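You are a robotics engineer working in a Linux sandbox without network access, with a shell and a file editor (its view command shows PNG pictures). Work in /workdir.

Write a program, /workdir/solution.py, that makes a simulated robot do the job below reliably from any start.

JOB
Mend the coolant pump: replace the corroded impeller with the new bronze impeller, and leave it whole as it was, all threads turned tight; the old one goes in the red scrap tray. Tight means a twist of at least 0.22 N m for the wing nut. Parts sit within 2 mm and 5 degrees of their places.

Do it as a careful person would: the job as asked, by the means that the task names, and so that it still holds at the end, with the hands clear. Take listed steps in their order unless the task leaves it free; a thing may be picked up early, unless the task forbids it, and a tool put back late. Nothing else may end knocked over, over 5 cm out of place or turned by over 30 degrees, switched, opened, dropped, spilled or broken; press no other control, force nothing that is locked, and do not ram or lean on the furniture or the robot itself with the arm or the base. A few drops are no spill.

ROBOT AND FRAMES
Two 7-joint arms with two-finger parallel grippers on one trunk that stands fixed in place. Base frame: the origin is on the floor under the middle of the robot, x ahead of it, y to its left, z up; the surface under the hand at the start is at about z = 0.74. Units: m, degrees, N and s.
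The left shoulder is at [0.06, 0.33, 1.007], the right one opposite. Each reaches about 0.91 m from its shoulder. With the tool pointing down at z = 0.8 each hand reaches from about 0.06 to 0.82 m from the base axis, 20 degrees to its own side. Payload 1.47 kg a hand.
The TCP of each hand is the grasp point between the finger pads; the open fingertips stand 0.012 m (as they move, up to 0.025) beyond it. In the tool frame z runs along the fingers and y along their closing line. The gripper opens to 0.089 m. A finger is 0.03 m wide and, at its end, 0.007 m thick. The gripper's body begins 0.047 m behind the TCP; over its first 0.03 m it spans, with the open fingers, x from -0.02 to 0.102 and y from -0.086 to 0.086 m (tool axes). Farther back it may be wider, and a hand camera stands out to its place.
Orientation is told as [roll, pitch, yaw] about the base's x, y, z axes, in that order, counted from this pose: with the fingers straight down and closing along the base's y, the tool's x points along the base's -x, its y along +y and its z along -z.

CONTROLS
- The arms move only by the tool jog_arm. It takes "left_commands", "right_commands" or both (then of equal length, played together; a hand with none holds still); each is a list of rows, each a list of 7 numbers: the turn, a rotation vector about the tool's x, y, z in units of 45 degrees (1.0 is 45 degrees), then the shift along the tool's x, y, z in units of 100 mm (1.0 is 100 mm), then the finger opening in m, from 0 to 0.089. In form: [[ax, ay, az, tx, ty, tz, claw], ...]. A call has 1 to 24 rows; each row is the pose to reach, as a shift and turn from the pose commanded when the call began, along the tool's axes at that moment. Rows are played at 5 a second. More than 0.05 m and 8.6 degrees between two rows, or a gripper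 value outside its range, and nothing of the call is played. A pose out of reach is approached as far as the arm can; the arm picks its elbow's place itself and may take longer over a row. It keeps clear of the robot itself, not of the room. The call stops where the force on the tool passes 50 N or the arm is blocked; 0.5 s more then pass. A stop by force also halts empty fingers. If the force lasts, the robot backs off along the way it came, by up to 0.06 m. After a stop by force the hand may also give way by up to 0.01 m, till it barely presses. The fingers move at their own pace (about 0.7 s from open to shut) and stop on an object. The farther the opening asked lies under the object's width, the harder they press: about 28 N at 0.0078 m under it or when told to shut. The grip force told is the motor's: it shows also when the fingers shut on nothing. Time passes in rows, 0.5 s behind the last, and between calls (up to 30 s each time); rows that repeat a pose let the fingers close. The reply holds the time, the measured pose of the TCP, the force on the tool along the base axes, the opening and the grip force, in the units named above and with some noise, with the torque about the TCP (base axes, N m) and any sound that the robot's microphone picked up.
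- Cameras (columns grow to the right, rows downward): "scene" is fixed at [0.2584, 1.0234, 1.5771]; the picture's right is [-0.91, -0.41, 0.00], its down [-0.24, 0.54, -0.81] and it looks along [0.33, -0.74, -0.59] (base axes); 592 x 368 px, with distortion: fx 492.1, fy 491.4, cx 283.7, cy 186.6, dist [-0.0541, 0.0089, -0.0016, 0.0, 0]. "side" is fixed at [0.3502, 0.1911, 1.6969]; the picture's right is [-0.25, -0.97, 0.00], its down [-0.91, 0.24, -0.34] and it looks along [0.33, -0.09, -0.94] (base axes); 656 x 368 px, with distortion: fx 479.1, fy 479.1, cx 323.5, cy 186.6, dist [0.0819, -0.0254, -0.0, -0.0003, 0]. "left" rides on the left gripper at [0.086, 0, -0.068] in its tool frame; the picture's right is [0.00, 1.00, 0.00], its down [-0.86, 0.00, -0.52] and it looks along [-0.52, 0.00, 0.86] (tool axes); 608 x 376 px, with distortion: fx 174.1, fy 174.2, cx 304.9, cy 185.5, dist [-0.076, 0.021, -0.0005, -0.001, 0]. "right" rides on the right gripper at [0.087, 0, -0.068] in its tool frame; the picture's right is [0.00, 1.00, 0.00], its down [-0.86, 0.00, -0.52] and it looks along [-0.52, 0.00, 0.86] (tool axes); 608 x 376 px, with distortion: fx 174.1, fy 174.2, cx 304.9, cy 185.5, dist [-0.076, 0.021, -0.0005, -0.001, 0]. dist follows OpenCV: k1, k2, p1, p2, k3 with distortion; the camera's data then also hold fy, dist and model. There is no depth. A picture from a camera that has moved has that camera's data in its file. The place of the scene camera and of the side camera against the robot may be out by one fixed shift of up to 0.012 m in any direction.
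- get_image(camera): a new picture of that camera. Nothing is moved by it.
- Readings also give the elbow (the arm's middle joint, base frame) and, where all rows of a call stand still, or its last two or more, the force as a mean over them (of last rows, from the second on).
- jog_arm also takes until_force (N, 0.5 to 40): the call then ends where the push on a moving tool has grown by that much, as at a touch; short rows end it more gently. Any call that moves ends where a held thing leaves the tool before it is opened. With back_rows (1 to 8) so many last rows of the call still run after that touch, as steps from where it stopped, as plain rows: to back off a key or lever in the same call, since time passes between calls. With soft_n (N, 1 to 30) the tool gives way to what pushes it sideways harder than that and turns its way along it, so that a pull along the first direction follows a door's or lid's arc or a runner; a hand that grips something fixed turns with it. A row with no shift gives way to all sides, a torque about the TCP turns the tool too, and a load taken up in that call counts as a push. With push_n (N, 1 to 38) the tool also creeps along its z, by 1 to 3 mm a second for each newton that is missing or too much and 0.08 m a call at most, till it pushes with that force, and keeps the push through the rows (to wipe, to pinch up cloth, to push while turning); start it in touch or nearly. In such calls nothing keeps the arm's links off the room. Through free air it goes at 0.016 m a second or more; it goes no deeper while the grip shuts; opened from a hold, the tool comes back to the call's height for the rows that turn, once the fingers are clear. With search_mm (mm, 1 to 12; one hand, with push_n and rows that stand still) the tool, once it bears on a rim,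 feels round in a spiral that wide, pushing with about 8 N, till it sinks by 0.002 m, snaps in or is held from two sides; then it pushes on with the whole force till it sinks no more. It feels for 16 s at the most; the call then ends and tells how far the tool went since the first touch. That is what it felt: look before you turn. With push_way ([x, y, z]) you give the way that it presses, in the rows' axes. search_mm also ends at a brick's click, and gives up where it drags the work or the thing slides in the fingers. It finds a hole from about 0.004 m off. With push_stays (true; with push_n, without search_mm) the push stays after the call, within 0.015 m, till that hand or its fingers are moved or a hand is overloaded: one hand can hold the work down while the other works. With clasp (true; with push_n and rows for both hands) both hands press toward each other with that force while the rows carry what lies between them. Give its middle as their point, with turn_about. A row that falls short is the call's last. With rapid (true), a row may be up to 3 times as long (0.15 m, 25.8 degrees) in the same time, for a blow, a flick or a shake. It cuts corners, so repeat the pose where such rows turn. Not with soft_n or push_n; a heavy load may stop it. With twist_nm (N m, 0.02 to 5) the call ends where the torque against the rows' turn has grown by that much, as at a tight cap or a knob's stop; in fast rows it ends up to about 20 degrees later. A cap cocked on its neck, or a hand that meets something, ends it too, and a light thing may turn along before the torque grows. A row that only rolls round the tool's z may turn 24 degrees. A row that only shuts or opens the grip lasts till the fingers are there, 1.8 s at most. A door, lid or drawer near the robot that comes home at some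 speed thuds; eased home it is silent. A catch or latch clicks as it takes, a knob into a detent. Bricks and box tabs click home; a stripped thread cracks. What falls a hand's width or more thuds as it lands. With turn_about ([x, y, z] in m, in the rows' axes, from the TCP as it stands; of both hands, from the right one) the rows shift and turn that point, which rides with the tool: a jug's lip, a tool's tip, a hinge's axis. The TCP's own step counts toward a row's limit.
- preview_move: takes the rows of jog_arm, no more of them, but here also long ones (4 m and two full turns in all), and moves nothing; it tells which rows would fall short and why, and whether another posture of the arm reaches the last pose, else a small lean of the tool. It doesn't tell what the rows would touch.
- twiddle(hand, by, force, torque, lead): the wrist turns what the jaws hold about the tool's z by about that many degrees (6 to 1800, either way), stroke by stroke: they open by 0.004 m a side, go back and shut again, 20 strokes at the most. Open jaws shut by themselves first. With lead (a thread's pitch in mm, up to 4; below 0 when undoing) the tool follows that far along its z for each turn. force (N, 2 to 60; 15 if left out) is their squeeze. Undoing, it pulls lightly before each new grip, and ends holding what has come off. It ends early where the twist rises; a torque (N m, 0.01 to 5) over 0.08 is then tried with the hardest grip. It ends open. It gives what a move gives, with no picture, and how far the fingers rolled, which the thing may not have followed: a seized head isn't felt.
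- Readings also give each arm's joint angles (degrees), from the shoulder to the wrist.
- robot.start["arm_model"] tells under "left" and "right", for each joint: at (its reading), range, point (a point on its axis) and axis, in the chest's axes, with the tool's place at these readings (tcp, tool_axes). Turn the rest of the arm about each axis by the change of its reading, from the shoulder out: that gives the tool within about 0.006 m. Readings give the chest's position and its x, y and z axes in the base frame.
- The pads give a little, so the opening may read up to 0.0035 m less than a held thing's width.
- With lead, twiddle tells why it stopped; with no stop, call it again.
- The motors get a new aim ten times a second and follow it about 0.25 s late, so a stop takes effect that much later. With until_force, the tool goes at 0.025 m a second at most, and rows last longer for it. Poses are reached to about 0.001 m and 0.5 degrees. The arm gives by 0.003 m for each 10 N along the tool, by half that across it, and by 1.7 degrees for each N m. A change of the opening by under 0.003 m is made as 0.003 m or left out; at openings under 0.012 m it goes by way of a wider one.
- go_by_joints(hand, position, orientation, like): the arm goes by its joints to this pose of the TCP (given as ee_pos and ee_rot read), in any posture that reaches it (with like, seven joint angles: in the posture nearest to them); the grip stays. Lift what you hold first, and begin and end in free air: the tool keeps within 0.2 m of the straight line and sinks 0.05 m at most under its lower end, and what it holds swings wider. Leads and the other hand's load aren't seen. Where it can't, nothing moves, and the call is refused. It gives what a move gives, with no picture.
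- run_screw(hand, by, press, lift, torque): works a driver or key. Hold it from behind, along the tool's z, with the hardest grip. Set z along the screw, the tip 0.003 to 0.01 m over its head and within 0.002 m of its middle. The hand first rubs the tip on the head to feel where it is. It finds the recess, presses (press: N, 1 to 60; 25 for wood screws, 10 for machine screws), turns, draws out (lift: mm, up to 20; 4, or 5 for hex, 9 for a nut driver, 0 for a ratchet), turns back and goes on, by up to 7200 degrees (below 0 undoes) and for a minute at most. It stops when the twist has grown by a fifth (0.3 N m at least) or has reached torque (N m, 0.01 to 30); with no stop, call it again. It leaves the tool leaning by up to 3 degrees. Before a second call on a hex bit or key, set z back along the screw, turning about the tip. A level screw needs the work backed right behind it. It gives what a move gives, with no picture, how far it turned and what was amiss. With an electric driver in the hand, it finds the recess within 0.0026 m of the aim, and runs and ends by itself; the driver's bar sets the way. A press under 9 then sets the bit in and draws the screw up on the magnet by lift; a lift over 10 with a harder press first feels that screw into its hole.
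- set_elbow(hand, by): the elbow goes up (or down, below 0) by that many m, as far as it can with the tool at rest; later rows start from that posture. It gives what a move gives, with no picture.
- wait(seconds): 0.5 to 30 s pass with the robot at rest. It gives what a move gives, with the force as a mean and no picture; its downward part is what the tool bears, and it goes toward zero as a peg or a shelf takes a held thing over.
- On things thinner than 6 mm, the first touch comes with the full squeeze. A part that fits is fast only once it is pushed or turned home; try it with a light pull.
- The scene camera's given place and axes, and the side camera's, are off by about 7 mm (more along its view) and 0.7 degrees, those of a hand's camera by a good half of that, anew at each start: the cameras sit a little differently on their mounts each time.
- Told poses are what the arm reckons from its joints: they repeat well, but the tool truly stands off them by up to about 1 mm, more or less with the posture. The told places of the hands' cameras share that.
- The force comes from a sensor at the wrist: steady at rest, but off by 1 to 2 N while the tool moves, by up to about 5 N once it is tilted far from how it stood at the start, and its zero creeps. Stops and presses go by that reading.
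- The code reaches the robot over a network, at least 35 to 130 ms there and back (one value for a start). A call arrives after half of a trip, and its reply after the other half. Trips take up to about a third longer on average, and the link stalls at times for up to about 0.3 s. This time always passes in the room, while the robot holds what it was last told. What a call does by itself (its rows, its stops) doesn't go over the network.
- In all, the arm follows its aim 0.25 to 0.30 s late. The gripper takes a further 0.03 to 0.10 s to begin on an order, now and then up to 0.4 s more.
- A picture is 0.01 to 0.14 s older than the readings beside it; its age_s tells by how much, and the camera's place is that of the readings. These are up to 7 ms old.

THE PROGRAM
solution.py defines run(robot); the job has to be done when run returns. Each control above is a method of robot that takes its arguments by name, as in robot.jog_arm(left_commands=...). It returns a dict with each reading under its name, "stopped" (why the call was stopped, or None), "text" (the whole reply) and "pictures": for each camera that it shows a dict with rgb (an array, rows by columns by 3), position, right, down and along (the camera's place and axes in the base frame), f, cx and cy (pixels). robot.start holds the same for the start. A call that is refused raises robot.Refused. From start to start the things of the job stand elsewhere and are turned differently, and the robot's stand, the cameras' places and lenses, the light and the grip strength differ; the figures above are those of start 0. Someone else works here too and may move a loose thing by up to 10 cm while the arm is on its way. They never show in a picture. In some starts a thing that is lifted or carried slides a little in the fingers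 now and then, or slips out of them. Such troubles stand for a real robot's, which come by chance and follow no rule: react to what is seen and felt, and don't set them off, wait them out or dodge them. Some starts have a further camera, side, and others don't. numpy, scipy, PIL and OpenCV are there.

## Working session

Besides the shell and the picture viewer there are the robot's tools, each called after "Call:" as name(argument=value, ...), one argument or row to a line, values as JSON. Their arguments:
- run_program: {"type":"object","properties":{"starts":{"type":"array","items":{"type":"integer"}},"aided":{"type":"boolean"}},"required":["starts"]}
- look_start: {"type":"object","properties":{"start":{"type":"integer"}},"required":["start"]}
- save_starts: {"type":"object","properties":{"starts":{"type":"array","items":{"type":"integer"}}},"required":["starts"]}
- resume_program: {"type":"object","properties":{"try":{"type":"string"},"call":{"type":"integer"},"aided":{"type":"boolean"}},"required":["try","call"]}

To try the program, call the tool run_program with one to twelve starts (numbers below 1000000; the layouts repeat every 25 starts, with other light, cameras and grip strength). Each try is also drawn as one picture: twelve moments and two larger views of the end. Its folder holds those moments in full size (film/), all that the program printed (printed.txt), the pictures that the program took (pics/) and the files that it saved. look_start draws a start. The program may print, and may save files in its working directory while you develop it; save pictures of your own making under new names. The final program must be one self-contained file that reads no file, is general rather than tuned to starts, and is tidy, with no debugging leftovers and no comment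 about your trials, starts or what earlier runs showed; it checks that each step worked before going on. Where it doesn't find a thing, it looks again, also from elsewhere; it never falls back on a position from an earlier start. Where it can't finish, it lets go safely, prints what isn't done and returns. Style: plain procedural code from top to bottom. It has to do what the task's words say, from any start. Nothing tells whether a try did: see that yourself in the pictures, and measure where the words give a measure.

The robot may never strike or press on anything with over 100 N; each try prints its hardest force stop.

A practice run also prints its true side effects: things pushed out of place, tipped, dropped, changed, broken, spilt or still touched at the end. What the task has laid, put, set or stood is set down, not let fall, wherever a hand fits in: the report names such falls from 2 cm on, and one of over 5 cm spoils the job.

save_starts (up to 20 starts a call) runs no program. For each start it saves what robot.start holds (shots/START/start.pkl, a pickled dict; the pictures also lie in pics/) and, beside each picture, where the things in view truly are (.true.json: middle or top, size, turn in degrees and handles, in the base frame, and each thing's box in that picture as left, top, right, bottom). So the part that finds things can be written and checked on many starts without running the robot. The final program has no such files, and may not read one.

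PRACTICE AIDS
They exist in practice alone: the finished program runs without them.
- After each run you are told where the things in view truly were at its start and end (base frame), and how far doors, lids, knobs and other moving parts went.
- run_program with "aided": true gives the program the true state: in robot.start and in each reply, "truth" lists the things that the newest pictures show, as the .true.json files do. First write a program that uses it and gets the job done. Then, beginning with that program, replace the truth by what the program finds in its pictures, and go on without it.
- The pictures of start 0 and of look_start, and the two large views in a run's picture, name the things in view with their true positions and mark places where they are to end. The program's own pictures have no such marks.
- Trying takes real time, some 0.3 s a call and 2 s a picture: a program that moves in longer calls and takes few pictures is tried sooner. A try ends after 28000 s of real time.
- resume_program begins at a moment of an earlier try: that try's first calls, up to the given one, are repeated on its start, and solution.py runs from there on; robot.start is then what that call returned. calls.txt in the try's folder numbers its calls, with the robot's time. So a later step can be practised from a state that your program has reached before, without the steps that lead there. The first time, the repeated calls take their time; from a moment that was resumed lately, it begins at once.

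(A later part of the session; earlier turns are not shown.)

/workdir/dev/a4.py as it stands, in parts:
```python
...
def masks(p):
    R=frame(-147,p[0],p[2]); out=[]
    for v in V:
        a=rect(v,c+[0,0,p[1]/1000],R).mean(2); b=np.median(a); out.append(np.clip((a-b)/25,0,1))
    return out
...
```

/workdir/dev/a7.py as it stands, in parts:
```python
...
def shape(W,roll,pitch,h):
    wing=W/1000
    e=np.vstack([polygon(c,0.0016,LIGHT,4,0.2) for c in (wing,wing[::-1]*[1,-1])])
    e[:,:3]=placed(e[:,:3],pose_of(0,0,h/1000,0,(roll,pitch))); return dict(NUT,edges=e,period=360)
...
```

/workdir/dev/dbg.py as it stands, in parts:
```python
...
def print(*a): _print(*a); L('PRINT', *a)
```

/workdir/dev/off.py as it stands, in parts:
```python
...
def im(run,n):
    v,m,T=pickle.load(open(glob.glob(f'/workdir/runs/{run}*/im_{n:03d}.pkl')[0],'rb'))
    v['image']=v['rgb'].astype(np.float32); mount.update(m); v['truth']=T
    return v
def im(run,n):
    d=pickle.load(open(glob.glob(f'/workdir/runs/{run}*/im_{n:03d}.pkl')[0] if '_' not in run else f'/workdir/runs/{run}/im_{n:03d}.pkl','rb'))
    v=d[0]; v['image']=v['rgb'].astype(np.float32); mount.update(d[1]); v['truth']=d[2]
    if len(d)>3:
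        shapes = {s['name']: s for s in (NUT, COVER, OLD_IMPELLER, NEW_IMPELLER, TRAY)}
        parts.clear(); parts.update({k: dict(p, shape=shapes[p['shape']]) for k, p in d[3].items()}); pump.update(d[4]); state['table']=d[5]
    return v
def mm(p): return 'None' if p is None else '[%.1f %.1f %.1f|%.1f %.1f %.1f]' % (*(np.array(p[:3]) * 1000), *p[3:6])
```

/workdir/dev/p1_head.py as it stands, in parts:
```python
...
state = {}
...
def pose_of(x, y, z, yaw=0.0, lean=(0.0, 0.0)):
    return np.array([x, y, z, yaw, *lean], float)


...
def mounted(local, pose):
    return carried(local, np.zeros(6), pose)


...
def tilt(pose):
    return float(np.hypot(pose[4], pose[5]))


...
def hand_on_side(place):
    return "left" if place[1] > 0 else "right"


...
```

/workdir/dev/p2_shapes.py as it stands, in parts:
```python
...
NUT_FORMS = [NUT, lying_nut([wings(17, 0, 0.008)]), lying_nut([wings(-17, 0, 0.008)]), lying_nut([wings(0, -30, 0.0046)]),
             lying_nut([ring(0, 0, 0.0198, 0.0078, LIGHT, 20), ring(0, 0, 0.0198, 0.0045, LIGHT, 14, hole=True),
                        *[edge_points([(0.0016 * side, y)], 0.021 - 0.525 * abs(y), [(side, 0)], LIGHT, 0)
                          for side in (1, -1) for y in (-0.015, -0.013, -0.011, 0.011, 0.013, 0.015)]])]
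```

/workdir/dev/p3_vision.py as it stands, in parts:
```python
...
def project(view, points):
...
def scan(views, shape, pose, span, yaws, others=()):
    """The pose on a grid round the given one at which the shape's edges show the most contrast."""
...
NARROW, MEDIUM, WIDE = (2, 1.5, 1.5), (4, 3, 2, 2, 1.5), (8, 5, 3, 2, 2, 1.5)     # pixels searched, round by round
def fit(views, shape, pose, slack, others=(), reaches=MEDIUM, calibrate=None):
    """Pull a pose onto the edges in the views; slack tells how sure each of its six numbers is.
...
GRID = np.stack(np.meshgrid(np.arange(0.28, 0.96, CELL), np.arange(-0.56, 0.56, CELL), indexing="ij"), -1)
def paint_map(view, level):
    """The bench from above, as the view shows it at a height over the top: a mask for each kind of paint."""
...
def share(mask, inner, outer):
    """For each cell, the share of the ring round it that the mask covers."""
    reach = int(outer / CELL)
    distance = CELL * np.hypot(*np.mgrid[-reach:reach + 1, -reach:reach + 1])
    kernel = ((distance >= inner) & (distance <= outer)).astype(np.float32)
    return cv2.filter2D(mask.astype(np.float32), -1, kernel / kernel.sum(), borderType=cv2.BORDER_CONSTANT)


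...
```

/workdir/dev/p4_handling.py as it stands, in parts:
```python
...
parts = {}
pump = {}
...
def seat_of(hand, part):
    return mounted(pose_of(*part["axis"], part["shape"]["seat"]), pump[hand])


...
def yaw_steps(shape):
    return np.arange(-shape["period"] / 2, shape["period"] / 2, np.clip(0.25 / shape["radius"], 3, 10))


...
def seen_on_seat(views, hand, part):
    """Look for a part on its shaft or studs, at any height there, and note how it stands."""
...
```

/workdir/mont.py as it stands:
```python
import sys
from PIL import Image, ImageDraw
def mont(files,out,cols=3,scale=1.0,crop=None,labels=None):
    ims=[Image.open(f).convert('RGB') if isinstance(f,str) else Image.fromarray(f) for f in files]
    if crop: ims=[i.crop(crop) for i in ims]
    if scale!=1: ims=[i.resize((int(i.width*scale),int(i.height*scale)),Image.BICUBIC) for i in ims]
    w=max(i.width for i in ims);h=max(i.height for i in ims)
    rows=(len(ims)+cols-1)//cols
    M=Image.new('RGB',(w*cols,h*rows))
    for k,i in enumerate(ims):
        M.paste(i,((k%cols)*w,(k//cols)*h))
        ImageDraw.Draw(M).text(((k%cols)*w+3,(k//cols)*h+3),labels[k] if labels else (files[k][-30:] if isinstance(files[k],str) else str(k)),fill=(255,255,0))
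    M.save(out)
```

```bash
cd /workdir/runs; for d in 0*; do if [ -f $d/log.txt ] && ! grep -q "DROP\|TOPPLED" $d/log.txt && grep -q "left the tool" $d/log.txt; then echo "== $d"; grep -v "fit \|stops so far" $d/log.txt | grep -B3 -A1 "left the tool" | cut -c1-230 | sed 's/np.float64//g'; fi; done | head -90
```

```text
== 018_start0
 800.5 #339 STEP tighten
 808.5 #346   fingers 0.021 l [727.0 130.9 817.3|187.3 0.1 0.0] F [-0.8, 0.1, 0.8] T [-0.01, -0.11, -0.02] o 0.0211 0.0
 820.3 #356 curve 24:-0.01 28:-0.01 32:-0.02 36:-0.02 40:-0.02 44:-0.01 48:-0.02 52:-0.02 56:0.65 [([0.726, 0.13, 0.822], 160.0, 0)] [([0.672, 0.13, 0.824], -90.0, 0)]
 820.3 #357    !! jog_arm ['stopped in row 2 (left hand): the held thing left the tool; the commanded pose is now the measured one']
 829.2 #364   fingers 0.021 l [628.2 187.6 817.7|116.5 0.1 0.0] F [-0.7, 0.2, 0.6] T [-0.02, -0.1, -0.01] o 0.0208 0.0
 846.2 #377 curve 24:-0.01 28:-0.02 32:-0.02 36:-0.02 40:-0.02 44:0.03 48:-0.02 52:0.00 56:-0.02 60:-0.02 64:0.15 68:0.70 [([0.627, 0.187, 0.822], 78.0, 0)] [([0.672, 0.13, 0.824], -90.0, 0)]
 846.2 #378    !! jog_arm ['stopped in row 2 (left hand): the held thing left the tool; the commanded pose is now the measured one']
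 855.9 #385   fingers 0.021 l [628.3 73.3 817.4|193.1 0.1 -0.1] F [-0.5, 0.1, 0.3] T [-0.02, -0.06, -0.02] o 0.0208 0.0
--
 892.8 #415   fingers 0.021 l [628.0 187.7 817.2|258.5 0.0 0.2] F [-0.7, 0.3, 0.6] T [-0.04, -0.1, -0.02] o 0.0211 0.2
 898.8 #420 curve 24:-0.02 28:-0.02 32:0.04 36:0.52 [([0.627, 0.187, 0.822], 77.0, 0)] [([0.672, 0.13, 0.824], -90.0, 0)]
 907.6 #427   fingers 0.021 l [628.5 73.5 817.6|163.3 0.2 -0.1] F [-0.7, 0.3, 0.4] T [-0.04, -0.1, -0.02] o 0.0211 0.0
 914.9 #433    !! jog_arm ['stopped in row 2 (left hand): the held thing left the tool; the commanded pose is now the measured one']
 917.7 #434 curve 24:-0.01 28:-0.01 32:-0.02 36:0.03 40:0.02 44:0.50 [([0.627, 0.073, 0.822], 154.0, 0)] [([0.672, 0.13, 0.824], -90.0, 0)]
== 018_start12
 807.5 #339   fingers 0.021 l [726.7 80.8 818.2|157.8 -0.5 -1.5] F [0.0, 0.0, 0.0] T [-0.01, 0.0, 0.01] o 0.0204 0.0
 816.2 #346 curve 24:0.01 28:0.01 32:0.01 36:0.07 40:0.09 44:0.48 [([0.726, 0.08, 0.822], 148.0, 0)] [([0.672, 0.08, 0.824], -90.0, 0)]
 826.3 #353   fingers 0.021 l [627.4 137.5 816.7|129.3 0.0 0.0] F [0.4, -0.3, 0.2] T [0.03, 0.06, 0.01] o 0.0211 0.0
 840.6 #366    !! jog_arm ['stopped in row 2 (left hand): the held thing left the tool; the commanded pose is now the measured one']
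 844.9 #368 curve 24:0.01 28:0.01 32:0.01 36:0.01 40:0.01 44:0.01 48:0.01 52:0.05 56:0.01 60:0.09 64:0.01 67:0.07 71:0.00 75:0.53 [([0.627, 0.137, 0.822], 82.0, 0)] [([0.672, 0.08, 0.824], -90.0, 0)]
== 018_start21
 393.3 #161 STEP scrap_old_impeller
 393.3 #161   plan corroded impeller [611.1 -21.0 781.8|-0.7 0.0 0.0] ('right', '[611.1 -21.0 797.8|-0.7 0.0 0.0]', '[606.2 -244.9 755.7|-25.3 0.0 -0.3]') cpu 0.2
 404.2 #169   fingers 0.000 r [611.1 -21.1 798.0|-0.7 -0.1 -0.1] F [0.1, -1.2, 0.4] T [-0.05, 0.0, 0.0] o 0.0239 27.7
 404.2 #170    !! jog_arm ['stopped in row 10 (right hand): the held thing left the tool; the commanded pose is now the measured one']
 407.4 #171 RECOVER <run_path>.Mishap: the corroded impeller slipped out of the fingers [('bronze impeller', [0.474, 0.015, 0.754], 0), ('pump cover', [0.446, -0.325, 0.76], 0), ('wing nut', [0.471, -0.115, 0.75], 0), ('wing nut',
== 018_start5
 834.1 #372 curve 24:-0.01 28:-0.02 32:-0.02 36:0.04 40:0.09 44:0.11 48:-0.01 52:-0.01 56:0.01 60:-0.01 64:0.01 68:-0.01 72:0.00 76:-0.01 80:0.59 [([0.627, 0.037, 0.822], 119.0, 0)] [([0.671, -0.02, 0.824], -90.0, 0)]
 844.2 #379   fingers 0.021 r [626.4 -77.4 815.9|-112.8 0.1 0.1] F [0.0, -0.6, 1.2] T [0.1, 0.02, -0.01] o 0.0205 0.0
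 858.5 #391 curve 24:-0.01 28:-0.01 32:0.00 36:0.00 40:-0.01 44:-0.01 48:0.03 52:-0.01 56:0.02 60:-0.01 64:0.64 [([0.627, -0.077, 0.822], -149.0, 0)] [([0.671, -0.02, 0.824], -90.0, 0)]
 858.5 #392    !! jog_arm ['stopped in row 2 (right hand): the held thing left the tool; the commanded pose is now the measured one']
 868.4 #399   fingers 0.021 r [725.8 -20.6 818.2|-184.4 2.5 -5.4] F [0.2, -0.5, 1.2] T [0.08, 0.04, 0.01] o 0.0208 0.0
== 018_start7
 896.0 #445 curve 24:0.01 28:0.53 [([0.676, 0.08, 0.822], 136.0, 0)] [([0.622, 0.08, 0.824], -90.0, 0)]
 905.2 #452   fingers 0.021 l [576.7 136.6 817.2|274.1 -0.1 -0.2] F [0.7, 0.1, -0.2] T [-0.02, 0.1, -0.01] o 0.0211 0.0
 918.0 #461 curve 24:0.00 28:0.01 32:0.00 36:-0.01 40:0.03 44:0.30 48:-0.01 52:0.61 [([0.577, 0.137, 0.822], 76.0, 0)] [([0.622, 0.08, 0.824], -90.0, 0)]
 918.0 #462    !! jog_arm ['stopped in row 2 (left hand): the held thing left the tool; the commanded pose is now the measured one']
 926.6 #469   fingers 0.021 l [576.7 22.1 816.9|154.0 -0.2 -0.0] F [0.4, 0.3, 0.0] T [-0.05, 0.06, 0.01] o 0.0204 0.0
== 019_start0
 814.8 #347       l [728.6 129.8 817.7|139.7 0.0 -0.3] F [3.2, -1.0, 0.7] T [-0.11, -0.01, 0.5] o 0.0183 17.0
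 816.0 #348 held l [727.4 130.4 817.3|139.1 0.1 -0.2] F [-0.5, 0.2, 0.7] T [-0.02, -0.06, -0.01] o 0.0229 0.2
 833.2 #362 creep -1 1:-0.01(166) 2:-0.02(166) 3:-0.01(166) 4:0.13(166) 5:0.23(166) 6:-0.02(164) 7:-0.02(160) 8:0.01(160) 9:0.06(160) 10:0.15(160) 11:0.22(160) 12:0.05(157) 13:0.05(157) 14:0.50(157)
 833.2 #363    !! jog_arm ['stopped in row 3 (left hand): the held thing left the tool; the commanded pose is now the measured one']
 834.1 #363 held l [725.8 131.3 816.7|125.1 0.1 0.3] F [-1.2, 0.0, 0.5] T [-0.02, -0.03, 0.06] o 0.022 2.9
--
 850.4 #373   spin -120 (0.15,) -> True turned -15 wing -79 [([0.627, 0.187, 0.822], 99.0, 0)]
 850.4 #373       l [627.5 186.2 817.5|71.2 0.0 0.0] F [-1.0, -0.5, 0.5] T [0.05, -0.12, -0.02] o 0.0201 0.0
 851.6 #374 held l [627.9 187.0 817.9|70.8 0.0 0.0] F [-0.9, 0.2, 0.5] T [-0.01, -0.05, -0.01] o 0.0208 0.4
 889.7 #404    !! jog_arm ['stopped in row 2 (left hand): the held thing left the tool; the commanded pose is now the measured one']
 890.9 #404 creep -1 1:0.02(99) 2:0.05(99) 3:0.09(99) 4:0.00(95) 5:0.03(95) 6:0.04(95) 7:0.06(95) 8:0.01(92) 9:0.02(92) 10:0.04(92) 11:0.09(92) 12:0.07(90) 13:-0.02(89) 14:-0.02(84) 15:-0.02(84) 16:-0.01(84) 17:0.06(84) 18:0.11(84
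 890.9 #405    !! jog_arm ['stopped in row 5 (left hand): the held thing left the tool; the commanded pose is now the measured one']
 892.2 #405 held l [628.2 189.4 817.7|41.0 -0.1 -0.1] F [-0.2, 0.6, 0.6] T [-0.08, -0.06, 0.27] o 0.0229 9.7
--
 909.2 #415       l [629.0 72.9 817.0|144.0 0.1 -0.1] F [-0.3, 0.1, 0.2] T [-0.02, -0.04, -0.02] o 0.0248 0.1
 910.4 #416 held l [629.2 73.2 816.9|143.9 0.2 -0.1] F [-0.2, 1.1, 0.5] T [-0.02, -0.06, 0.0] o 0.0208 0.2
 941.4 #440 creep -1 1:0.05(174) 2:0.12(174) 3:-0.02(168) 4:-0.02(168) 5:-0.02(168) 6:0.00(168) 7:0.06(168) 8:-0.02(166) 9:-0.02(163) 10:-0.02(163) 11:-0.01(163) 12:0.02(163) 13:0.12(162) 14:-0.03(159) 15:0.04(159) 16:0.09(159) 17
 941.4 #441    !! jog_arm ['stopped in row 3 (left hand): the held thing left the tool; the commanded pose is now the measured one']
 942.3 #441 held l [627.9 73.1 817.2|120.2 0.1 -0.2] F [-0.6, 0.0, 1.0] T [-0.04, -0.04, 0.08] o 0.022 3.2
--
 956.5 #450   spin -120 (0.15,) -> True turned -1 wing -25 [([0.726, 0.13, 0.822], 156.0, 0)]
 956.5 #450       l [727.3 130.2 816.9|125.0 0.1 -0.1] F [0.0, -0.7, 0.3] T [-0.06, -0.09, 0.06] o 0.022 2.3
 957.7 #451 held l [727.3 130.2 816.9|125.0 0.1 -0.1] F [0.5, -0.9, 0.5] T [-0.06, -0.08, 0.07] o 0.022 2.4
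 960.5 #454    !! jog_arm ['stopped in row 2 (left hand): the held thing left the tool; the commanded pose is now the measured one']
 962.1 #454 creep -1 1:0.12(156) 2:0.32(156) 2:0.79(153)
 962.1 #455    !! jog_arm ['stopped in row 2 (left hand): the held thing left the tool; the commanded pose is now the measured one']
 962.9 #455 held l [727.2 130.7 817.3|123.4 -0.2 0.1] F [-0.9, -0.1, 0.3] T [-0.02, -0.1, -0.01] o 0.0217 0.1
--
 972.6 #464    !! jog_arm ['stopped in row 20 (left hand): the torque grew by the amount asked; the commanded pose is now the measured one']
 977.5 #464   spin -120 (0.15,) -> True turned 0 wing 71 [([0.627, 0.187, 0.822], 73.0, 0)]
 977.5 #464       l [627.4 188.3 816.9|221.8 0.0 0.0] F [-1.8, 0.7, 0.6] T [-0.02, -0.09, 0.67] o 0.022 19.1
 977.5 #465    !! jog_arm ['stopped in row 3 (left hand): the held thing left the tool; the commanded pose is now the measured one']
 978.3 #465 held l [627.2 187.4 817.3|220.9 0.1 0.1] F [-2.2, 0.3, 0.6] T [-0.01, -0.07, 0.07] o 0.022 2.1
 979.9 #467    !! jog_arm ['stopped in row 2 (left hand): the held thing left the tool; the commanded pose is now the measured one']
 981.5 #468    !! jog_arm ['stopped in row 2 (left hand): the held thing left the tool; the commanded pose is now the measured one']
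 982.6 #469    !! jog_arm ['stopped in row 2 (left hand): the held thing left the tool; the commanded pose is now the measured one']
 984.0 #470    !! jog_arm ['stopped in row 2 (left hand): the held thing left the tool; the commanded pose is now the measured one']
 985.6 #471    !! jog_arm ['stopped in row 2 (left hand): the held thing left the tool; the commanded pose is now the measured one']
 989.2 #472 creep -1 1:0.22(72) 2:0.08(71) 2:0.27(71) 3:0.16(71) 4:0.14(69) 4:-0.02(68) 5:0.66(68)
 989.2 #473    !! jog_arm ['stopped in row 2 (left hand): the held thing left the tool; the commanded pose is now the measured one']
 990.0 #473 held l [628.6 189.2 817.5|215.8 0.0 0.0] F [-2.2, 0.8, 2.3] T [-0.06, -0.15, 0.49] o 0.022 15.7
--
 999.3 #482    !! jog_arm ['stopped in row 21 (left hand): the torque grew by the amount asked; the commanded pose is now the measured one']
1004.1 #482   spin -120 (0.15,) -> True turned -1 wing -31 [([0.627, 0.073, 0.822], 151.0, 0)]
1004.1 #482       l [628.9 72.0 817.4|119.3 -0.1 0.0] F [0.4, -1.6, 0.6] T [-0.07, -0.12, 0.42] o 0.0217 15.7
1004.1 #483    !! jog_arm ['stopped in row 3 (left hand): the held thing left the tool; the commanded pose is now the measured one']
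1005.2 #483 held l [628.2 72.9 817.8|118.8 -0.1 0.2] F [-2.2, 0.0, 1.5] T [-0.04, -0.12, 0.59] o 0.0223 16.8
1005.2 #484    !! jog_arm ['stopped in row 2 (left hand): the held thing left the tool; the commanded pose is now the measured one']
1006.7 #484 creep -1 -1:0.85(150)
1006.7 #485    !! jog_arm ['stopped in row 2 (left hand): the held thing left the tool; the commanded pose is now the measured one']
```

```bash
cd /workdir/runs; for s in 8 11 13 18 19 20 23 1 2 3; do echo == $s; grep -E "DROP|FOUND|PRINT|RECOVER" 028_start$s/log.txt | sed 's/np.float64//g; s/RECOVER \(\[[^]]*\]\).*/RECOVER \1/' | cut -c1-200; done
```

```text
== 8
 267.3 #102 DROP wing nut at [472.0 136.0 796.2|2349.6 0.0 -0.0] -> [([0.473, 0.134, 0.75], -168.0, 0)] pump [610.0 80.7 740.1|-0.2 0.0 -0.0]
 267.3 #102 PRINT the wing nut slipped out of the fingers; trying again
 267.3 #102 RECOVER [0.0, 0.03]
 280.4 #115   FOUND wing nut [473.2 134.4 740.4|2351.8 0.0 0.0] True [([0.473, 0.134, 0.75], -168.0, 0)]
 492.5 #203 DROP corroded impeller at [619.6 -15.1 840.2|-0.4 0.2 0.0] -> [([0.626, 0.0, 0.817], -90.0, 5)] pump [610.3 80.8 739.8|-0.0 0.0 -0.0]
 492.5 #203 PRINT the corroded impeller slipped out of the fingers; trying again
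 492.5 #203 RECOVER [0.0684, 0.0]
 562.6 #256 PRINT Stopped because the corroded impeller is nowhere to be seen. Not done: put the corroded impeller in the scrap tray; fit the bronze impeller; put the cover back; screw the wing nuts o
 562.6 #256 RECOVER [0.0684, 0.0794]
== 11
 386.1 #155 DROP cover at [609.6 79.5 817.4|-0.1 0.0 -0.1] -> [([0.622, 0.08, 0.824], -90.0, 0)] pump [609.8 79.5 738.5|-0.2 -0.0 -0.0]
 386.1 #155 PRINT the cover does not come off; trying again
 386.1 #155 RECOVER [0.0435, 0.0299]
 514.1 #255 DROP wing nut at [463.9 51.5 758.5|2340.6 0.2 0.1] -> [([0.464, 0.052, 0.75], -178.0, 0)] pump [609.8 79.5 738.5|-0.2 -0.0 -0.0]
 514.1 #255 PRINT the wing nut slipped out of the fingers; trying again
 514.1 #255 RECOVER [0.0, 0.0299]
 526.5 #268   FOUND wing nut [463.8 51.6 738.7|2341.3 0.0 0.0] True [([0.464, 0.052, 0.75], -178.0, 0)]
 985.7 #493 PRINT The pump is mended.
 985.7 #493 RECOVER [0.0464, 0.0299]
== 13
 401.5 #155 DROP cover at [610.2 30.9 827.5|0.2 -0.2 0.1] -> [([0.622, 0.03, 0.824], -90.0, 0)] pump [610.3 30.9 740.2|0.1 -0.0 -0.0]
 401.5 #155 PRINT the cover slipped out of the fingers; trying again
 401.5 #155 RECOVER [0.0, 0.0301]
 413.4 #168   FOUND cover [610.4 31.0 804.4|-0.0 -0.0 -0.0] False [([0.622, 0.03, 0.824], -90.0, 0)]
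 431.0 #178 DROP cover at [565.8 112.8 839.8|7.2 -0.1 0.1] -> [([0.583, 0.096, 0.817], -91.0, 32)] pump [610.3 30.9 740.2|0.1 -0.0 -0.0]
 431.0 #178 PRINT the cover slipped out of the fingers; trying again
 431.0 #178 RECOVER [0.0, 0.0301]
 572.8 #282 PRINT Stopped because the cover is nowhere to be seen. Not done: lift the cover off; put the corroded impeller in the scrap tray; fit the bronze impeller; put the cover back; screw the win
 572.8 #282 RECOVER [0.0796, 0.0301]
== 18
 372.1 #140 DROP wing nut at [615.3 -143.4 858.7|2319.8 -0.2 -0.2] -> [([0.627, -0.127, 0.829], 167.0, 0)] pump [659.5 -68.4 739.8|0.3 0.0 -0.0]
 372.1 #140 PRINT the wing nut slipped out of the fingers; trying again
 372.1 #140 RECOVER [0.0301, 0.0]
 517.9 #191 PRINT Stopped because the wing nut is nowhere to be seen. Not done: take the wing nuts off; lift the cover off; put the corroded impeller in the scrap tray; fit the bronze impeller; put th
 517.9 #191 RECOVER [0.0301, 0.08]
== 19
 688.0 #319 DROP wing nut at [492.1 152.5 775.2|2359.9 0.1 -0.1] -> [([0.492, 0.153, 0.75], -160.0, 0)] pump [609.9 30.5 740.1|-0.1 -0.0 -0.0]
 688.0 #319 PRINT the wing nut slipped out of the fingers; trying again
 688.0 #319 RECOVER [0.0, 0.0444]
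 699.2 #332   FOUND wing nut [491.8 153.7 740.5|2360.1 0.0 0.0] True [([0.492, 0.153, 0.75], -160.0, 0)]
 922.6 #474 PRINT The pump is mended.
 922.6 #474 RECOVER [0.0465, 0.0444]
== 20
 252.8 #99 DROP wing nut at [578.1 137.1 841.4|2359.6 -0.4 -0.0] -> [([0.577, 0.137, 0.829], -159.0, 0)] pump [610.6 80.3 740.1|0.2 -0.0 -0.0]
 252.8 #99 PRINT the wing nut slipped out of the fingers; trying again
 252.8 #99 RECOVER [0.0, 0.03]
 264.1 #112   FOUND wing nut [577.4 137.4 819.1|20.5 -0.4 0.4] False [([0.577, 0.137, 0.829], -159.0, 0)]
 288.1 #129 PRINT a wing nut turns too hard; trying again
 288.1 #129 RECOVER [0.0464, 0.03]
 335.6 #163 DROP wing nut at [468.0 16.0 796.1|359.6 -0.0 0.0] -> [([0.466, 0.016, 0.75], -178.0, 0)] pump [610.6 80.3 740.1|0.2 -0.0 -0.0]
 335.6 #163 PRINT the wing nut slipped out of the fingers; trying again
 335.6 #163 RECOVER [0.0, 0.03]
 347.6 #176   FOUND wing nut [466.5 16.3 739.9|362.8 0.0 0.0] True [([0.466, 0.016, 0.75], -178.0, 0)]
 474.6 #228 DROP wing nut at [508.0 -56.0 817.0|2329.3 0.0 -0.0] -> [([0.508, -0.057, 0.75], 174.0, 0)] pump [610.6 80.3 740.1|0.2 -0.0 -0.0]
 474.6 #228 PRINT the wing nut slipped out of the fingers; trying again
 474.6 #228 RECOVER [0.0, 0.03]
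 486.6 #241   FOUND wing nut [508.3 -56.9 740.0|2334.3 0.0 0.0] True [([0.508, -0.057, 0.75], 174.0, 0)]
 505.3 #251 DROP wing nut at [508.1 -57.1 760.0|2333.5 -0.0 -0.1] -> [([0.507, -0.057, 0.75], 174.0, 0)] pump [610.6 80.3 740.1|0.2 -0.0 -0.0]
 505.3 #251 PRINT the wing nut slipped out of the fingers; trying again
 505.3 #251 RECOVER [0.0, 0.03]
 517.2 #264   FOUND wing nut [507.6 -57.3 740.1|2334.5 0.0 0.0] True [([0.507, -0.057, 0.75], 174.0, 0)]
 680.7 #382 PRINT the wing nut slipped out of the fingers; trying again
 680.7 #382 RECOVER [0.0, 0.0451]
 693.5 #396   FOUND wing nut [463.9 97.4 740.0|2345.9 0.0 0.0] True [([0.463, 0.098, 0.75], -174.0, 0)]
 833.5 #445 PRINT the wing nut slipped out of the fingers; trying again
 833.5 #445 RECOVER [0.0, 0.0451]
 844.1 #457   FOUND wing nut [497.0 45.6 739.7|456.5 0.0 0.0] True [([0.497, 0.046, 0.75], -84.0, 0)]
1190.9 #641 PRINT The pump is mended.
1190.9 #641 RECOVER [0.0464, 0.0451]
== 23
 145.6 #62 DROP wing nut at [651.7 77.3 858.9|2355.7 0.7 -1.0] -> [([0.641, 0.093, 0.819], -36.0, 120)] pump [609.2 80.4 739.8|-0.1 0.0 -0.0]
 145.6 #62 PRINT the wing nut slipped out of the fingers; trying again
 145.6 #62 RECOVER [0.0, 0.03]
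 312.1 #113 PRINT Stopped because the wing nut is nowhere to be seen. Not done: take the wing nuts off; lift the cover off; put the corroded impeller in the scrap tray; fit the bronze impeller; put th
 312.1 #113 RECOVER [0.08, 0.03]
== 1
 391.2 #157 DROP cover at [597.4 230.4 838.6|12.6 -0.0 -0.1] -> [([0.635, 0.198, 0.816], -85.0, 30)] pump [661.1 132.1 739.5|0.1 0.0 -0.0]
 391.2 #157 PRINT the cover slipped out of the fingers; trying again
 391.2 #157 RECOVER [0.0, 0.03]
 471.9 #210 PRINT Stopped because the cover is nowhere to be seen. Not done: lift the cover off; put the corroded impeller in the scrap tray; fit the bronze impeller; put the cover back; screw the win
 471.9 #210 RECOVER [0.0796, 0.03]
== 2
 423.6 #177 DROP corroded impeller at [671.0 -166.9 838.6|-4.1 0.2 -0.0] -> [([0.7, -0.112, 0.763], -132.0, 13)] pump [608.4 -20.1 738.5|-0.0 -0.0 0.0]
 423.6 #177 PRINT the corroded impeller slipped out of the fingers; trying again
 423.6 #177 RECOVER [0.03, 0.0]
 481.2 #230 PRINT Stopped because the corroded impeller is nowhere to be seen. Not done: put the corroded impeller in the scrap tray; fit the bronze impeller; put the cover back; screw the wing nuts o
 481.2 #230 RECOVER [0.03, 0.08]
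== 3
 419.1 #176 DROP corroded impeller at [677.6 -185.3 839.8|-3.5 0.3 -0.0] -> [([0.601, -0.192, 0.758], -63.0, 151)] pump [660.5 -69.9 739.8|-0.3 -0.0 -0.0]
 419.1 #176 PRINT the corroded impeller slipped out of the fingers; trying again
 419.1 #176 RECOVER [0.03, 0.0]
 483.8 #229 PRINT Stopped because the corroded impeller is nowhere to be seen. Not done: put the corroded impeller in the scrap tray; fit the bronze impeller; put the cover back; screw the wing nuts o
 483.8 #229 RECOVER [0.03, 0.08]
```

```bash
cd /workdir/runs; cat > /tmp/nat.py <<'E'
import glob,re,os
for f in sorted(glob.glob('0*/log.txt')):
    L=open(f).read().split('\n'); 
    if 'TOPPLED' in '\n'.join(L): continue
    grip=None; drop=False; step=''
    for i,l in enumerate(L):
        if ' STEP ' in l: step=l.split()[-1]
        if 'fingers 0.000' in l: grip=l; drop=False
        if ' DROP ' in l: drop=True
        if 'released' in l or re.search(r'fingers 0.0[1-9]',l): 
            if 'RECOVER' not in L[i-1]: grip=None
        if 'left the tool' in l and grip and not drop and step!='tighten' and not any(' DROP ' in x for x in L[i:i+4]):
            t0,c0=grip.split()[:2]; t1,c1=l.split()[:2]
            nx=[x for x in L[i:i+6] if re.search(r'fingers 0.0[1-9]',x)]
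            print(f[:-8],step,'grip',t0,c0,re.search(r'\[[^|]*',grip).group(),'| left',t1,c1,re.search(r'row \d+',l).group(), re.search(r'\[[^|]*',nx[0]).group() if nx else ''); grip=None
E
python3 /tmp/nat.py; ls -d 0* | wc -l
```

```text
018_start21 scrap_old_impeller grip 404.2 #169 [611.1 -21.1 798.0 | left 404.2 #170 row 10 [611.3 -21.5 832.5
021_start27 park grip 387.5 #154 [609.3 -19.7 819.7 | left 387.5 #155 row 8 [608.7 -19.7 843.2
022_start0 shuttle grip 179.4 #82 [512.2 207.8 742.7 | left 181.5 #85 row 4 [512.0 208.4 840.9
022_start15 shuttle grip 214.4 #120 [577.5 72.5 821.6 | left 217.4 #124 row 6 
022_start16 shuttle grip 241.1 #141 [448.1 22.5 742.1 | left 244.5 #145 row 1 
028_start20 refit_nut grip 678.6 #380 [463.7 99.8 742.6 | left 679.6 #382 row 2 [463.7 99.7 776.8
028_start20 refit_nut grip 828.2 #441 [469.3 16.6 742.4 | left 831.5 #445 row 8 
100
```

```bash
cd /workdir/dev; cat > cases.py <<'E'
from off import *
import re
def drops(run):
    L=open(f'/workdir/runs/{run}/log.txt').read().split('\n'); out=[]
    for i,l in enumerate(L):
        if ' DROP ' in l:
            ns=[int(x.split()[3]) for x in L[i:] if ' look ' in x][:3]
            m=re.search(r'DROP (.*) at .*-> \[\((\[.*\]), (.*), (.*)\)\]',l)
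            if m: out.append((run,m.group(1),eval(m.group(2)),float(m.group(3)),float(m.group(4)),ns))
    return out
def crop(v,p,r=36,s=5):
    u=project(v,np.array(p)).astype(int); x0,y0=np.clip(u[0]-r,0,608-2*r),np.clip(u[1]-r,0,376-2*r)
    return cv2.resize(v['rgb'][y0:y0+2*r,x0:x0+2*r],None,fx=s,fy=s,interpolation=cv2.INTER_CUBIC)
E
cat > /tmp/v.py <<'E'
import sys; sys.path.insert(0,'/workdir/dev')
from cases import *
ims=[]
for s in (18,23,8,2,3,13,1):
    c=drops(f'028_start{s}')[-1]; print(c)
    for n in c[5]:
        r=36 if 'nut' in c[1] else 72 if 'imp' in c[1] else 120
        ims.append(crop(im(c[0],n),c[2],r,130/r))
mont(ims,'/workdir/v/a.png',6)
E
python3 /tmp/v.py
```

```text
('028_start18', 'wing nut', [0.627, -0.127, 0.829], 167.0, 0.0, [11, 12, 13])
('028_start23', 'wing nut', [0.641, 0.093, 0.819], -36.0, 120.0, [9, 10, 11])
('028_start8', 'corroded impeller', [0.626, 0.0, 0.817], -90.0, 5.0, [17, 18, 19])
('028_start2', 'corroded impeller', [0.7, -0.112, 0.763], -132.0, 13.0, [13, 14, 15])
('028_start3', 'corroded impeller', [0.601, -0.192, 0.758], -63.0, 151.0, [13, 14, 15])
('028_start13', 'cover', [0.583, 0.096, 0.817], -91.0, 32.0, [15, 16, 17])
('028_start1', 'cover', [0.635, 0.198, 0.816], -85.0, 30.0, [12, 13, 14])
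```

View /workdir/v/a.png

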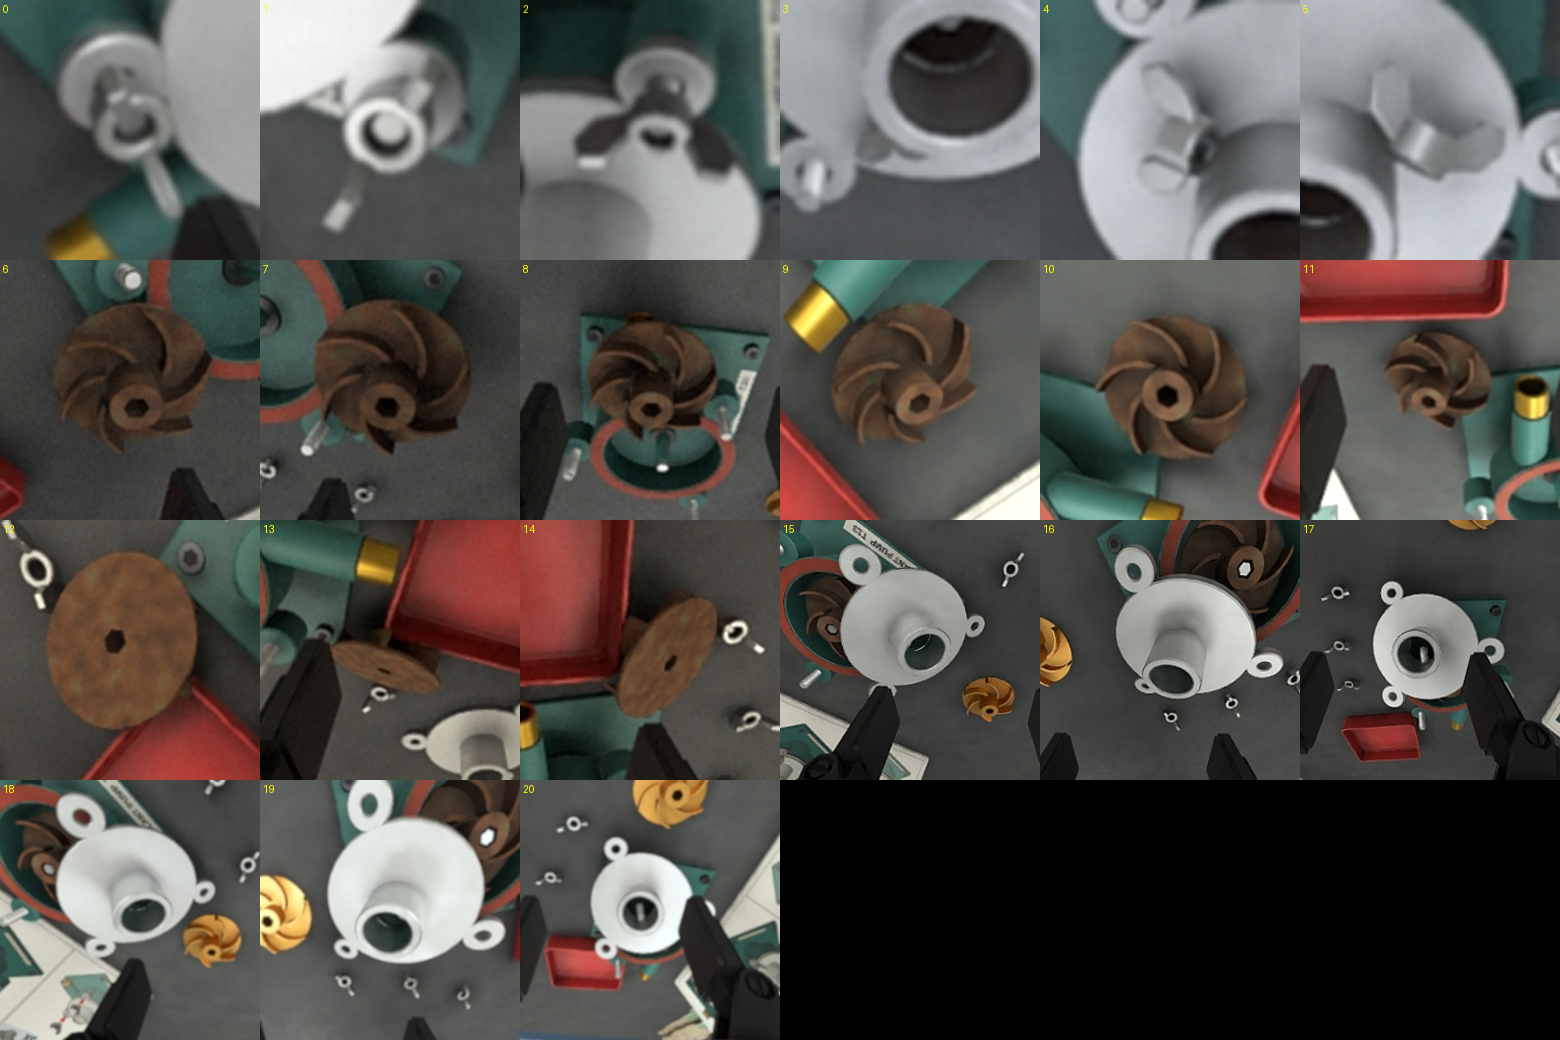

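```bash
cd /workdir/dev; cat >> cases.py <<'E'
import off
_fit=off.fit; VERB=[False]
def f2(views,shape,*a,**k):
    r=_fit(views,shape,*a,**k)
    if VERB[0]: print('   ',[i for i,f in enumerate(NUT_FORMS) if f is shape],mm(r[0]),'%.2f'%r[1])
    return r
off.fit=f2
def load(c):
    V=[im(c[0],n) for n in c[5]]; state['main']=max(pump,key=lambda h:h==hand_on_side(pump[h]))
    P=[p for p in parts.values() if p.get('fallen')][0]
    return V,V[0]['camera'],P
E
cat > /tmp/v.py <<'E'
import sys; sys.path.insert(0,'/workdir/dev')
from cases import *
VERB[0]=True
c=drops('028_start18')[-1]; V,h,P=load(c); print(mm(P['pose']),mm(seat_of(h,P)))
print(seen_on_seat(V,h,P))
c=drops('028_start20')[0]; V,h,P=load(c); print(mm(P['pose']),mm(seat_of(h,P)))
print(seen_on_seat(V,h,P))
E
python3 /tmp/v.py; grep -v "fit \|look" ../runs/028_start20/log.txt | sed -n '/ 264.1 /,/ 322\./p' | cut -c1-200 | head -30
```

```text
[604.2 -161.1 739.8|2319.8 -0.2 -0.2] [626.8 -125.8 819.3|0.3 0.0 0.0]
    [0] [626.8 -125.9 810.8|24.2 0.3 -0.0] 0.16
    [0] [626.2 -125.9 819.1|-12.5 -0.1 -0.2] 0.64
    [0] [626.2 -125.9 819.1|-12.7 -0.1 -0.2] 0.66
True
[578.1 137.1 740.1|2359.6 -0.4 -0.0] [577.4 137.3 819.6|0.2 0.0 0.0]
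    [0] [577.6 137.2 811.1|3.0 0.2 -0.6] 0.24
    [0] [577.4 137.4 819.0|20.5 -0.3 0.4] 0.79
    [0] [577.4 137.4 819.1|20.5 -0.4 0.4] 0.80
True
 264.1 #112   FOUND wing nut [577.4 137.4 819.1|20.5 -0.4 0.4] False [([0.577, 0.137, 0.829], -159.0, 0)]
 281.0 #127    !! jog_arm ['stopped in row 17 (left hand): the held thing left the tool; the commanded pose is now the measured one']
 288.1 #129   fingers 0.046 l [578.3 137.8 817.3|156.1 0.0 0.1] F [0.5, -0.2, -0.2] T [0.02, 0.06, 0.0] o 0.0464 0.0
 288.1 #129   spin 359 (1.2,) -> True turned 133 wing -27 [([0.577, 0.137, 0.829], 172.0, 0)]
 288.1 #129       l [578.3 137.8 817.3|156.1 0.0 0.1] F [0.5, -0.2, -0.2] T [0.02, 0.06, 0.0] o 0.0464 0.0
 288.1 #129 PRINT a wing nut turns too hard; trying again
 288.1 #129 RECOVER [0.0464, 0.03] [('bronze impeller', [0.431, 0.208, 0.754], 0), ('pump cover', [0.621, 0.08, 0.824], 0), ('wing nut', [0.463, 0.1, 0.75], 0), ('wing nut', [0.577, 0.137, 0.829], 0),
 289.0 #130   fingers 0.058 l [578.3 137.8 817.3|156.1 0.0 0.1] F [0.5, -0.3, -0.3] T [0.03, 0.07, 0.0] o 0.0584 0.1
 319.7 #151   fingers 0.046 l [577.9 137.6 817.7|214.7 -0.1 0.1] F [0.5, -0.3, -0.3] T [0.04, 0.08, -0.01] o 0.0464 0.2
 319.7 #151   spin 388 (1.2,) -> False turned 388 wing 20 [([0.577, 0.137, 0.829], -159.0, 0)]
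 319.7 #151       l [577.9 137.6 817.7|214.7 -0.1 0.1] F [0.5, -0.3, -0.3] T [0.04, 0.08, -0.01] o 0.0464 0.2
 319.7 #151   plan wing nut [577.5 137.5 819.6|379.6 -0.1 0.3] ('left', '[577.5 137.5 821.6|19.6 -0.1 0.3]', '[468.0 16.0 742.1|-0.4 0.0 0.0]') cpu 0.0
 327.8 #157   fingers 0.000 l [577.9 137.4 821.8|19.7 -0.1 0.4] F [0.5, -0.4, -0.2] T [0.05, 0.07, 0.0] o 0.016 28.0
 335.6 #163 DROP wing nut at [468.0 16.0 796.1|359.6 -0.0 0.0] -> [([0.466, 0.016, 0.75], -178.0, 0)] pump [610.6 80.3 740.1|0.2 -0.0 -0.0]
 335.6 #163 PRINT the wing nut slipped out of the fingers; trying again
 335.6 #163 RECOVER [0.0, 0.03] [('bronze impeller', [0.431, 0.208, 0.754], 0), ('pump cover', [0.621, 0.08, 0.824], 0), ('wing nut', [0.463, 0.1, 0.75], 0), ('wing nut', [0.466, 0.016, 0.75], 0), ('w
 337.8 #165   fingers 0.046 l [468.4 16.0 777.2|-0.2 0.0 0.3] F [0.3, -0.5, -0.2] T [0.06, 0.04, 0.0] o 0.0456 0.2
 347.6 #176   FOUND wing nut [466.5 16.3 739.9|362.8 0.0 0.0] True [([0.466, 0.016, 0.75], -178.0, 0)]
 347.6 #176   plan wing nut [466.5 16.3 739.9|362.8 0.0 0.0] ('left', '[466.5 16.3 741.9|2.3 0.0 0.0]', '[468.0 16.0 742.1|-7.7 0.0 0.0]') cpu 0.0
 359.2 #180   located wing nut True [466.7 16.4 740.1|362.7 0.0 0.0] [([0.466, 0.016, 0.75], -178.0, 0)]
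 363.1 #183   fingers 0.000 l [466.8 16.2 742.3|2.5 -0.2 -0.0] F [0.4, -0.5, -0.3] T [0.06, 0.05, 0.0] o 0.016 27.8
 368.3 #190   grip [-0.1 0.0 -2.2|359.8 0.2 0.0] -> [-0.1 0.0 -2.2|359.8 0.2 0.0] [([0.468, 0.016, 0.785], 173.0, 0)]
 373.1 #192   lower True sank 9.9 l [468.4 16.1 742.4|-6.8 -0.2 0.0] F [0.4, -0.7, -0.3] T [0.08, 0.04, -0.01] o 0.016 27.8
 374.2 #193   fingers 0.046 l [468.4 16.2 742.3|-6.8 -0.2 0.0] F [0.3, -0.5, -0.5] T [0.07, 0.02, 0.0] o 0.046 0.0
 375.0 #194   released wing nut [468.3 16.1 740.2|353.0 -0.0 0.0] [([0.468, 0.017, 0.75], 173.0, 0)]
 375.0 #194 STEP remove_nut
 459.3 #216   fingers 0.046 l [577.5 23.3 817.4|204.2 0.0 0.0] F [0.5, -0.7, -0.4] T [0.11, 0.07, -0.01] o 0.0464 0.1
 459.3 #216   spin 2439 (1.2,) -> False turned 2439 wing 9 [([0.577, 0.023, 0.829], -169.0, 0)]
 459.3 #216       l [577.5 23.3 817.4|204.2 0.0 0.0] F [0.5, -0.7, -0.4] T [0.11, 0.07, -0.01] o 0.0464 0.1
 459.3 #216   plan wing nut [577.8 23.1 819.6|2349.3 -0.4 -0.0] ('left', '[577.8 23.1 821.6|9.3 -0.4 -0.0]', '[508.0 -56.0 742.1|-10.7 0.0 0.0]') cpu 0.0
```

```bash
cd /workdir/dev; cat > /tmp/v.py <<'E'
import sys; sys.path.insert(0,'/workdir/dev')
from cases import *
def middle(views, shape, near):
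    levels = np.arange(0.004, 0.1, 0.004)
    scores = []
    for level in levels:
        maps = [paint_map(view, level) for view in views]
        votes, seen = (sum(masks[name].astype(float) for masks in maps) for name in (shape["paint"], "seen"))
        agreed = (votes == seen) & (seen > 1)
        scores.append(share(2.0 * agreed - (votes > 0), 0, shape["radius"]) * (np.linalg.norm(GRID - near[:2], axis=-1) < 0.15))
    level, *cell = np.unravel_index(np.argmax(scores), np.shape(scores))
    core = np.linalg.norm(GRID - GRID[tuple(cell)], axis=-1) < shape["radius"]
    return pose_of(*GRID[tuple(cell)], state["table"] + levels[level])
LEANS=[(0,0)]+[(t*np.cos(a),t*np.sin(a)) for t,n in ((15,6),(30,10),(45,12)) for a in np.linspace(0,2*np.pi,n,endpoint=False)]
for s in (8,2,3,13,1):
    c=drops(f'028_start{s}')[-1]; V,h,P=load(c); sh=P['shape']; t0=time.time()
    m=middle(V,sh,P['pose']); print(c[1:5],mm(m),'%.1f'%(time.time()-t0))
    R=[]
    for lean in LEANS:
        g=mounted(pose_of(0,0,-sh['level']),m+[0,0,0,0,*lean])
        p=scan(V,sh,g,0.012,yaw_steps(sh))
        R.append((*fit(V,sh,p,[0.008,0.008,0.008,5,8,8],(),WIDE),lean))
    R.sort(key=lambda r:-r[1])
    for r in R[:5]: print('    ',mm(r[0]),'%.2f'%r[1],np.round(r[2]),'tilt %.0f'%tilt(r[0]))
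    print('%.1f'%(time.time()-t0))
E
python3 /tmp/v.py
```

```text
('corroded impeller', [0.626, 0.0, 0.817], -90.0, 5.0) [624.0 0.0 804.1|0.0 0.0 0.0] 0.6
     [626.2 1.8 803.0|0.7 5.0 -0.4] 0.80 [15.  0.] tilt 5
     [626.2 1.8 803.0|0.7 4.9 -0.5] 0.80 [  7. -13.] tilt 5
     [626.2 1.8 803.0|0.7 4.9 -0.4] 0.80 [0 0] tilt 5
     [626.1 1.3 796.7|14.2 -5.4 -0.9] 0.29 [-15.   0.] tilt 5
     [627.3 1.9 797.0|12.8 -2.5 -4.6] 0.28 [ -8. -13.] tilt 5
3.7
('corroded impeller', [0.7, -0.112, 0.763], -132.0, 13.0) [700.0 -112.0 746.5|0.0 0.0 0.0] 0.4
     [695.6 -111.3 747.6|-41.9 6.1 11.9] 0.88 [15.  0.] tilt 13
     [695.6 -111.3 747.6|-41.9 6.1 11.9] 0.88 [-7. 13.] tilt 13
     [695.6 -111.3 747.6|18.1 6.1 11.9] 0.87 [-24.  18.] tilt 13
     [695.6 -111.3 747.6|18.1 6.1 11.9] 0.87 [23. 39.] tilt 13
     [695.6 -111.3 747.6|18.0 6.1 11.9] 0.87 [0 0] tilt 13
3.6
('corroded impeller', [0.601, -0.192, 0.758], -63.0, 151.0) [580.0 -188.0 755.8|0.0 0.0 0.0] 0.5
     [577.7 -182.9 743.8|6.3 -1.4 -30.4] 0.23 [  9. -29.] tilt 30
     [594.0 -191.3 743.5|-24.9 -2.7 0.2] 0.22 [-7. 13.] tilt 3
     [598.5 -194.4 752.5|-5.2 -23.0 -41.0] 0.21 [-23. -39.] tilt 47
     [591.5 -191.0 747.7|-8.4 -9.4 -13.2] 0.21 [0 0] tilt 16
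     [568.2 -180.0 742.2|7.6 26.8 -30.1] 0.20 [ 22. -39.] tilt 40
3.4
('cover', [0.583, 0.096, 0.817], -91.0, 32.0) [608.0 12.0 828.2|0.0 0.0 0.0] 0.5
     [605.7 25.5 822.9|21.2 31.0 -1.4] 0.23 [30.  0.] tilt 31
     [608.0 18.8 821.4|47.6 -36.4 1.1] 0.23 [-30.   0.] tilt 36
     [606.5 15.2 827.1|43.2 -46.0 2.2] 0.23 [-45.   0.] tilt 46
     [626.1 1.7 820.5|4.1 38.0 -24.4] 0.19 [ 39. -23.] tilt 45
     [610.5 21.4 821.6|-22.8 -21.3 -42.4] 0.18 [-23. -39.] tilt 47
6.1
('cover', [0.635, 0.198, 0.816], -85.0, 30.0) [616.0 108.0 823.5|0.0 0.0 0.0] 0.5
     [614.8 110.5 815.6|60.0 24.8 19.5] 0.22 [24. 18.] tilt 32
     [612.2 102.8 822.0|3.2 5.2 -48.3] 0.21 [ -0. -45.] tilt 49
     [606.9 96.6 814.4|-22.1 7.6 -9.9] 0.19 [  7. -13.] tilt 12
     [616.7 119.4 818.3|-28.8 44.1 -1.2] 0.19 [45.  0.] tilt 44
     [607.4 120.2 817.2|23.8 38.9 -22.8] 0.19 [ 39. -23.] tilt 45
6.6
```

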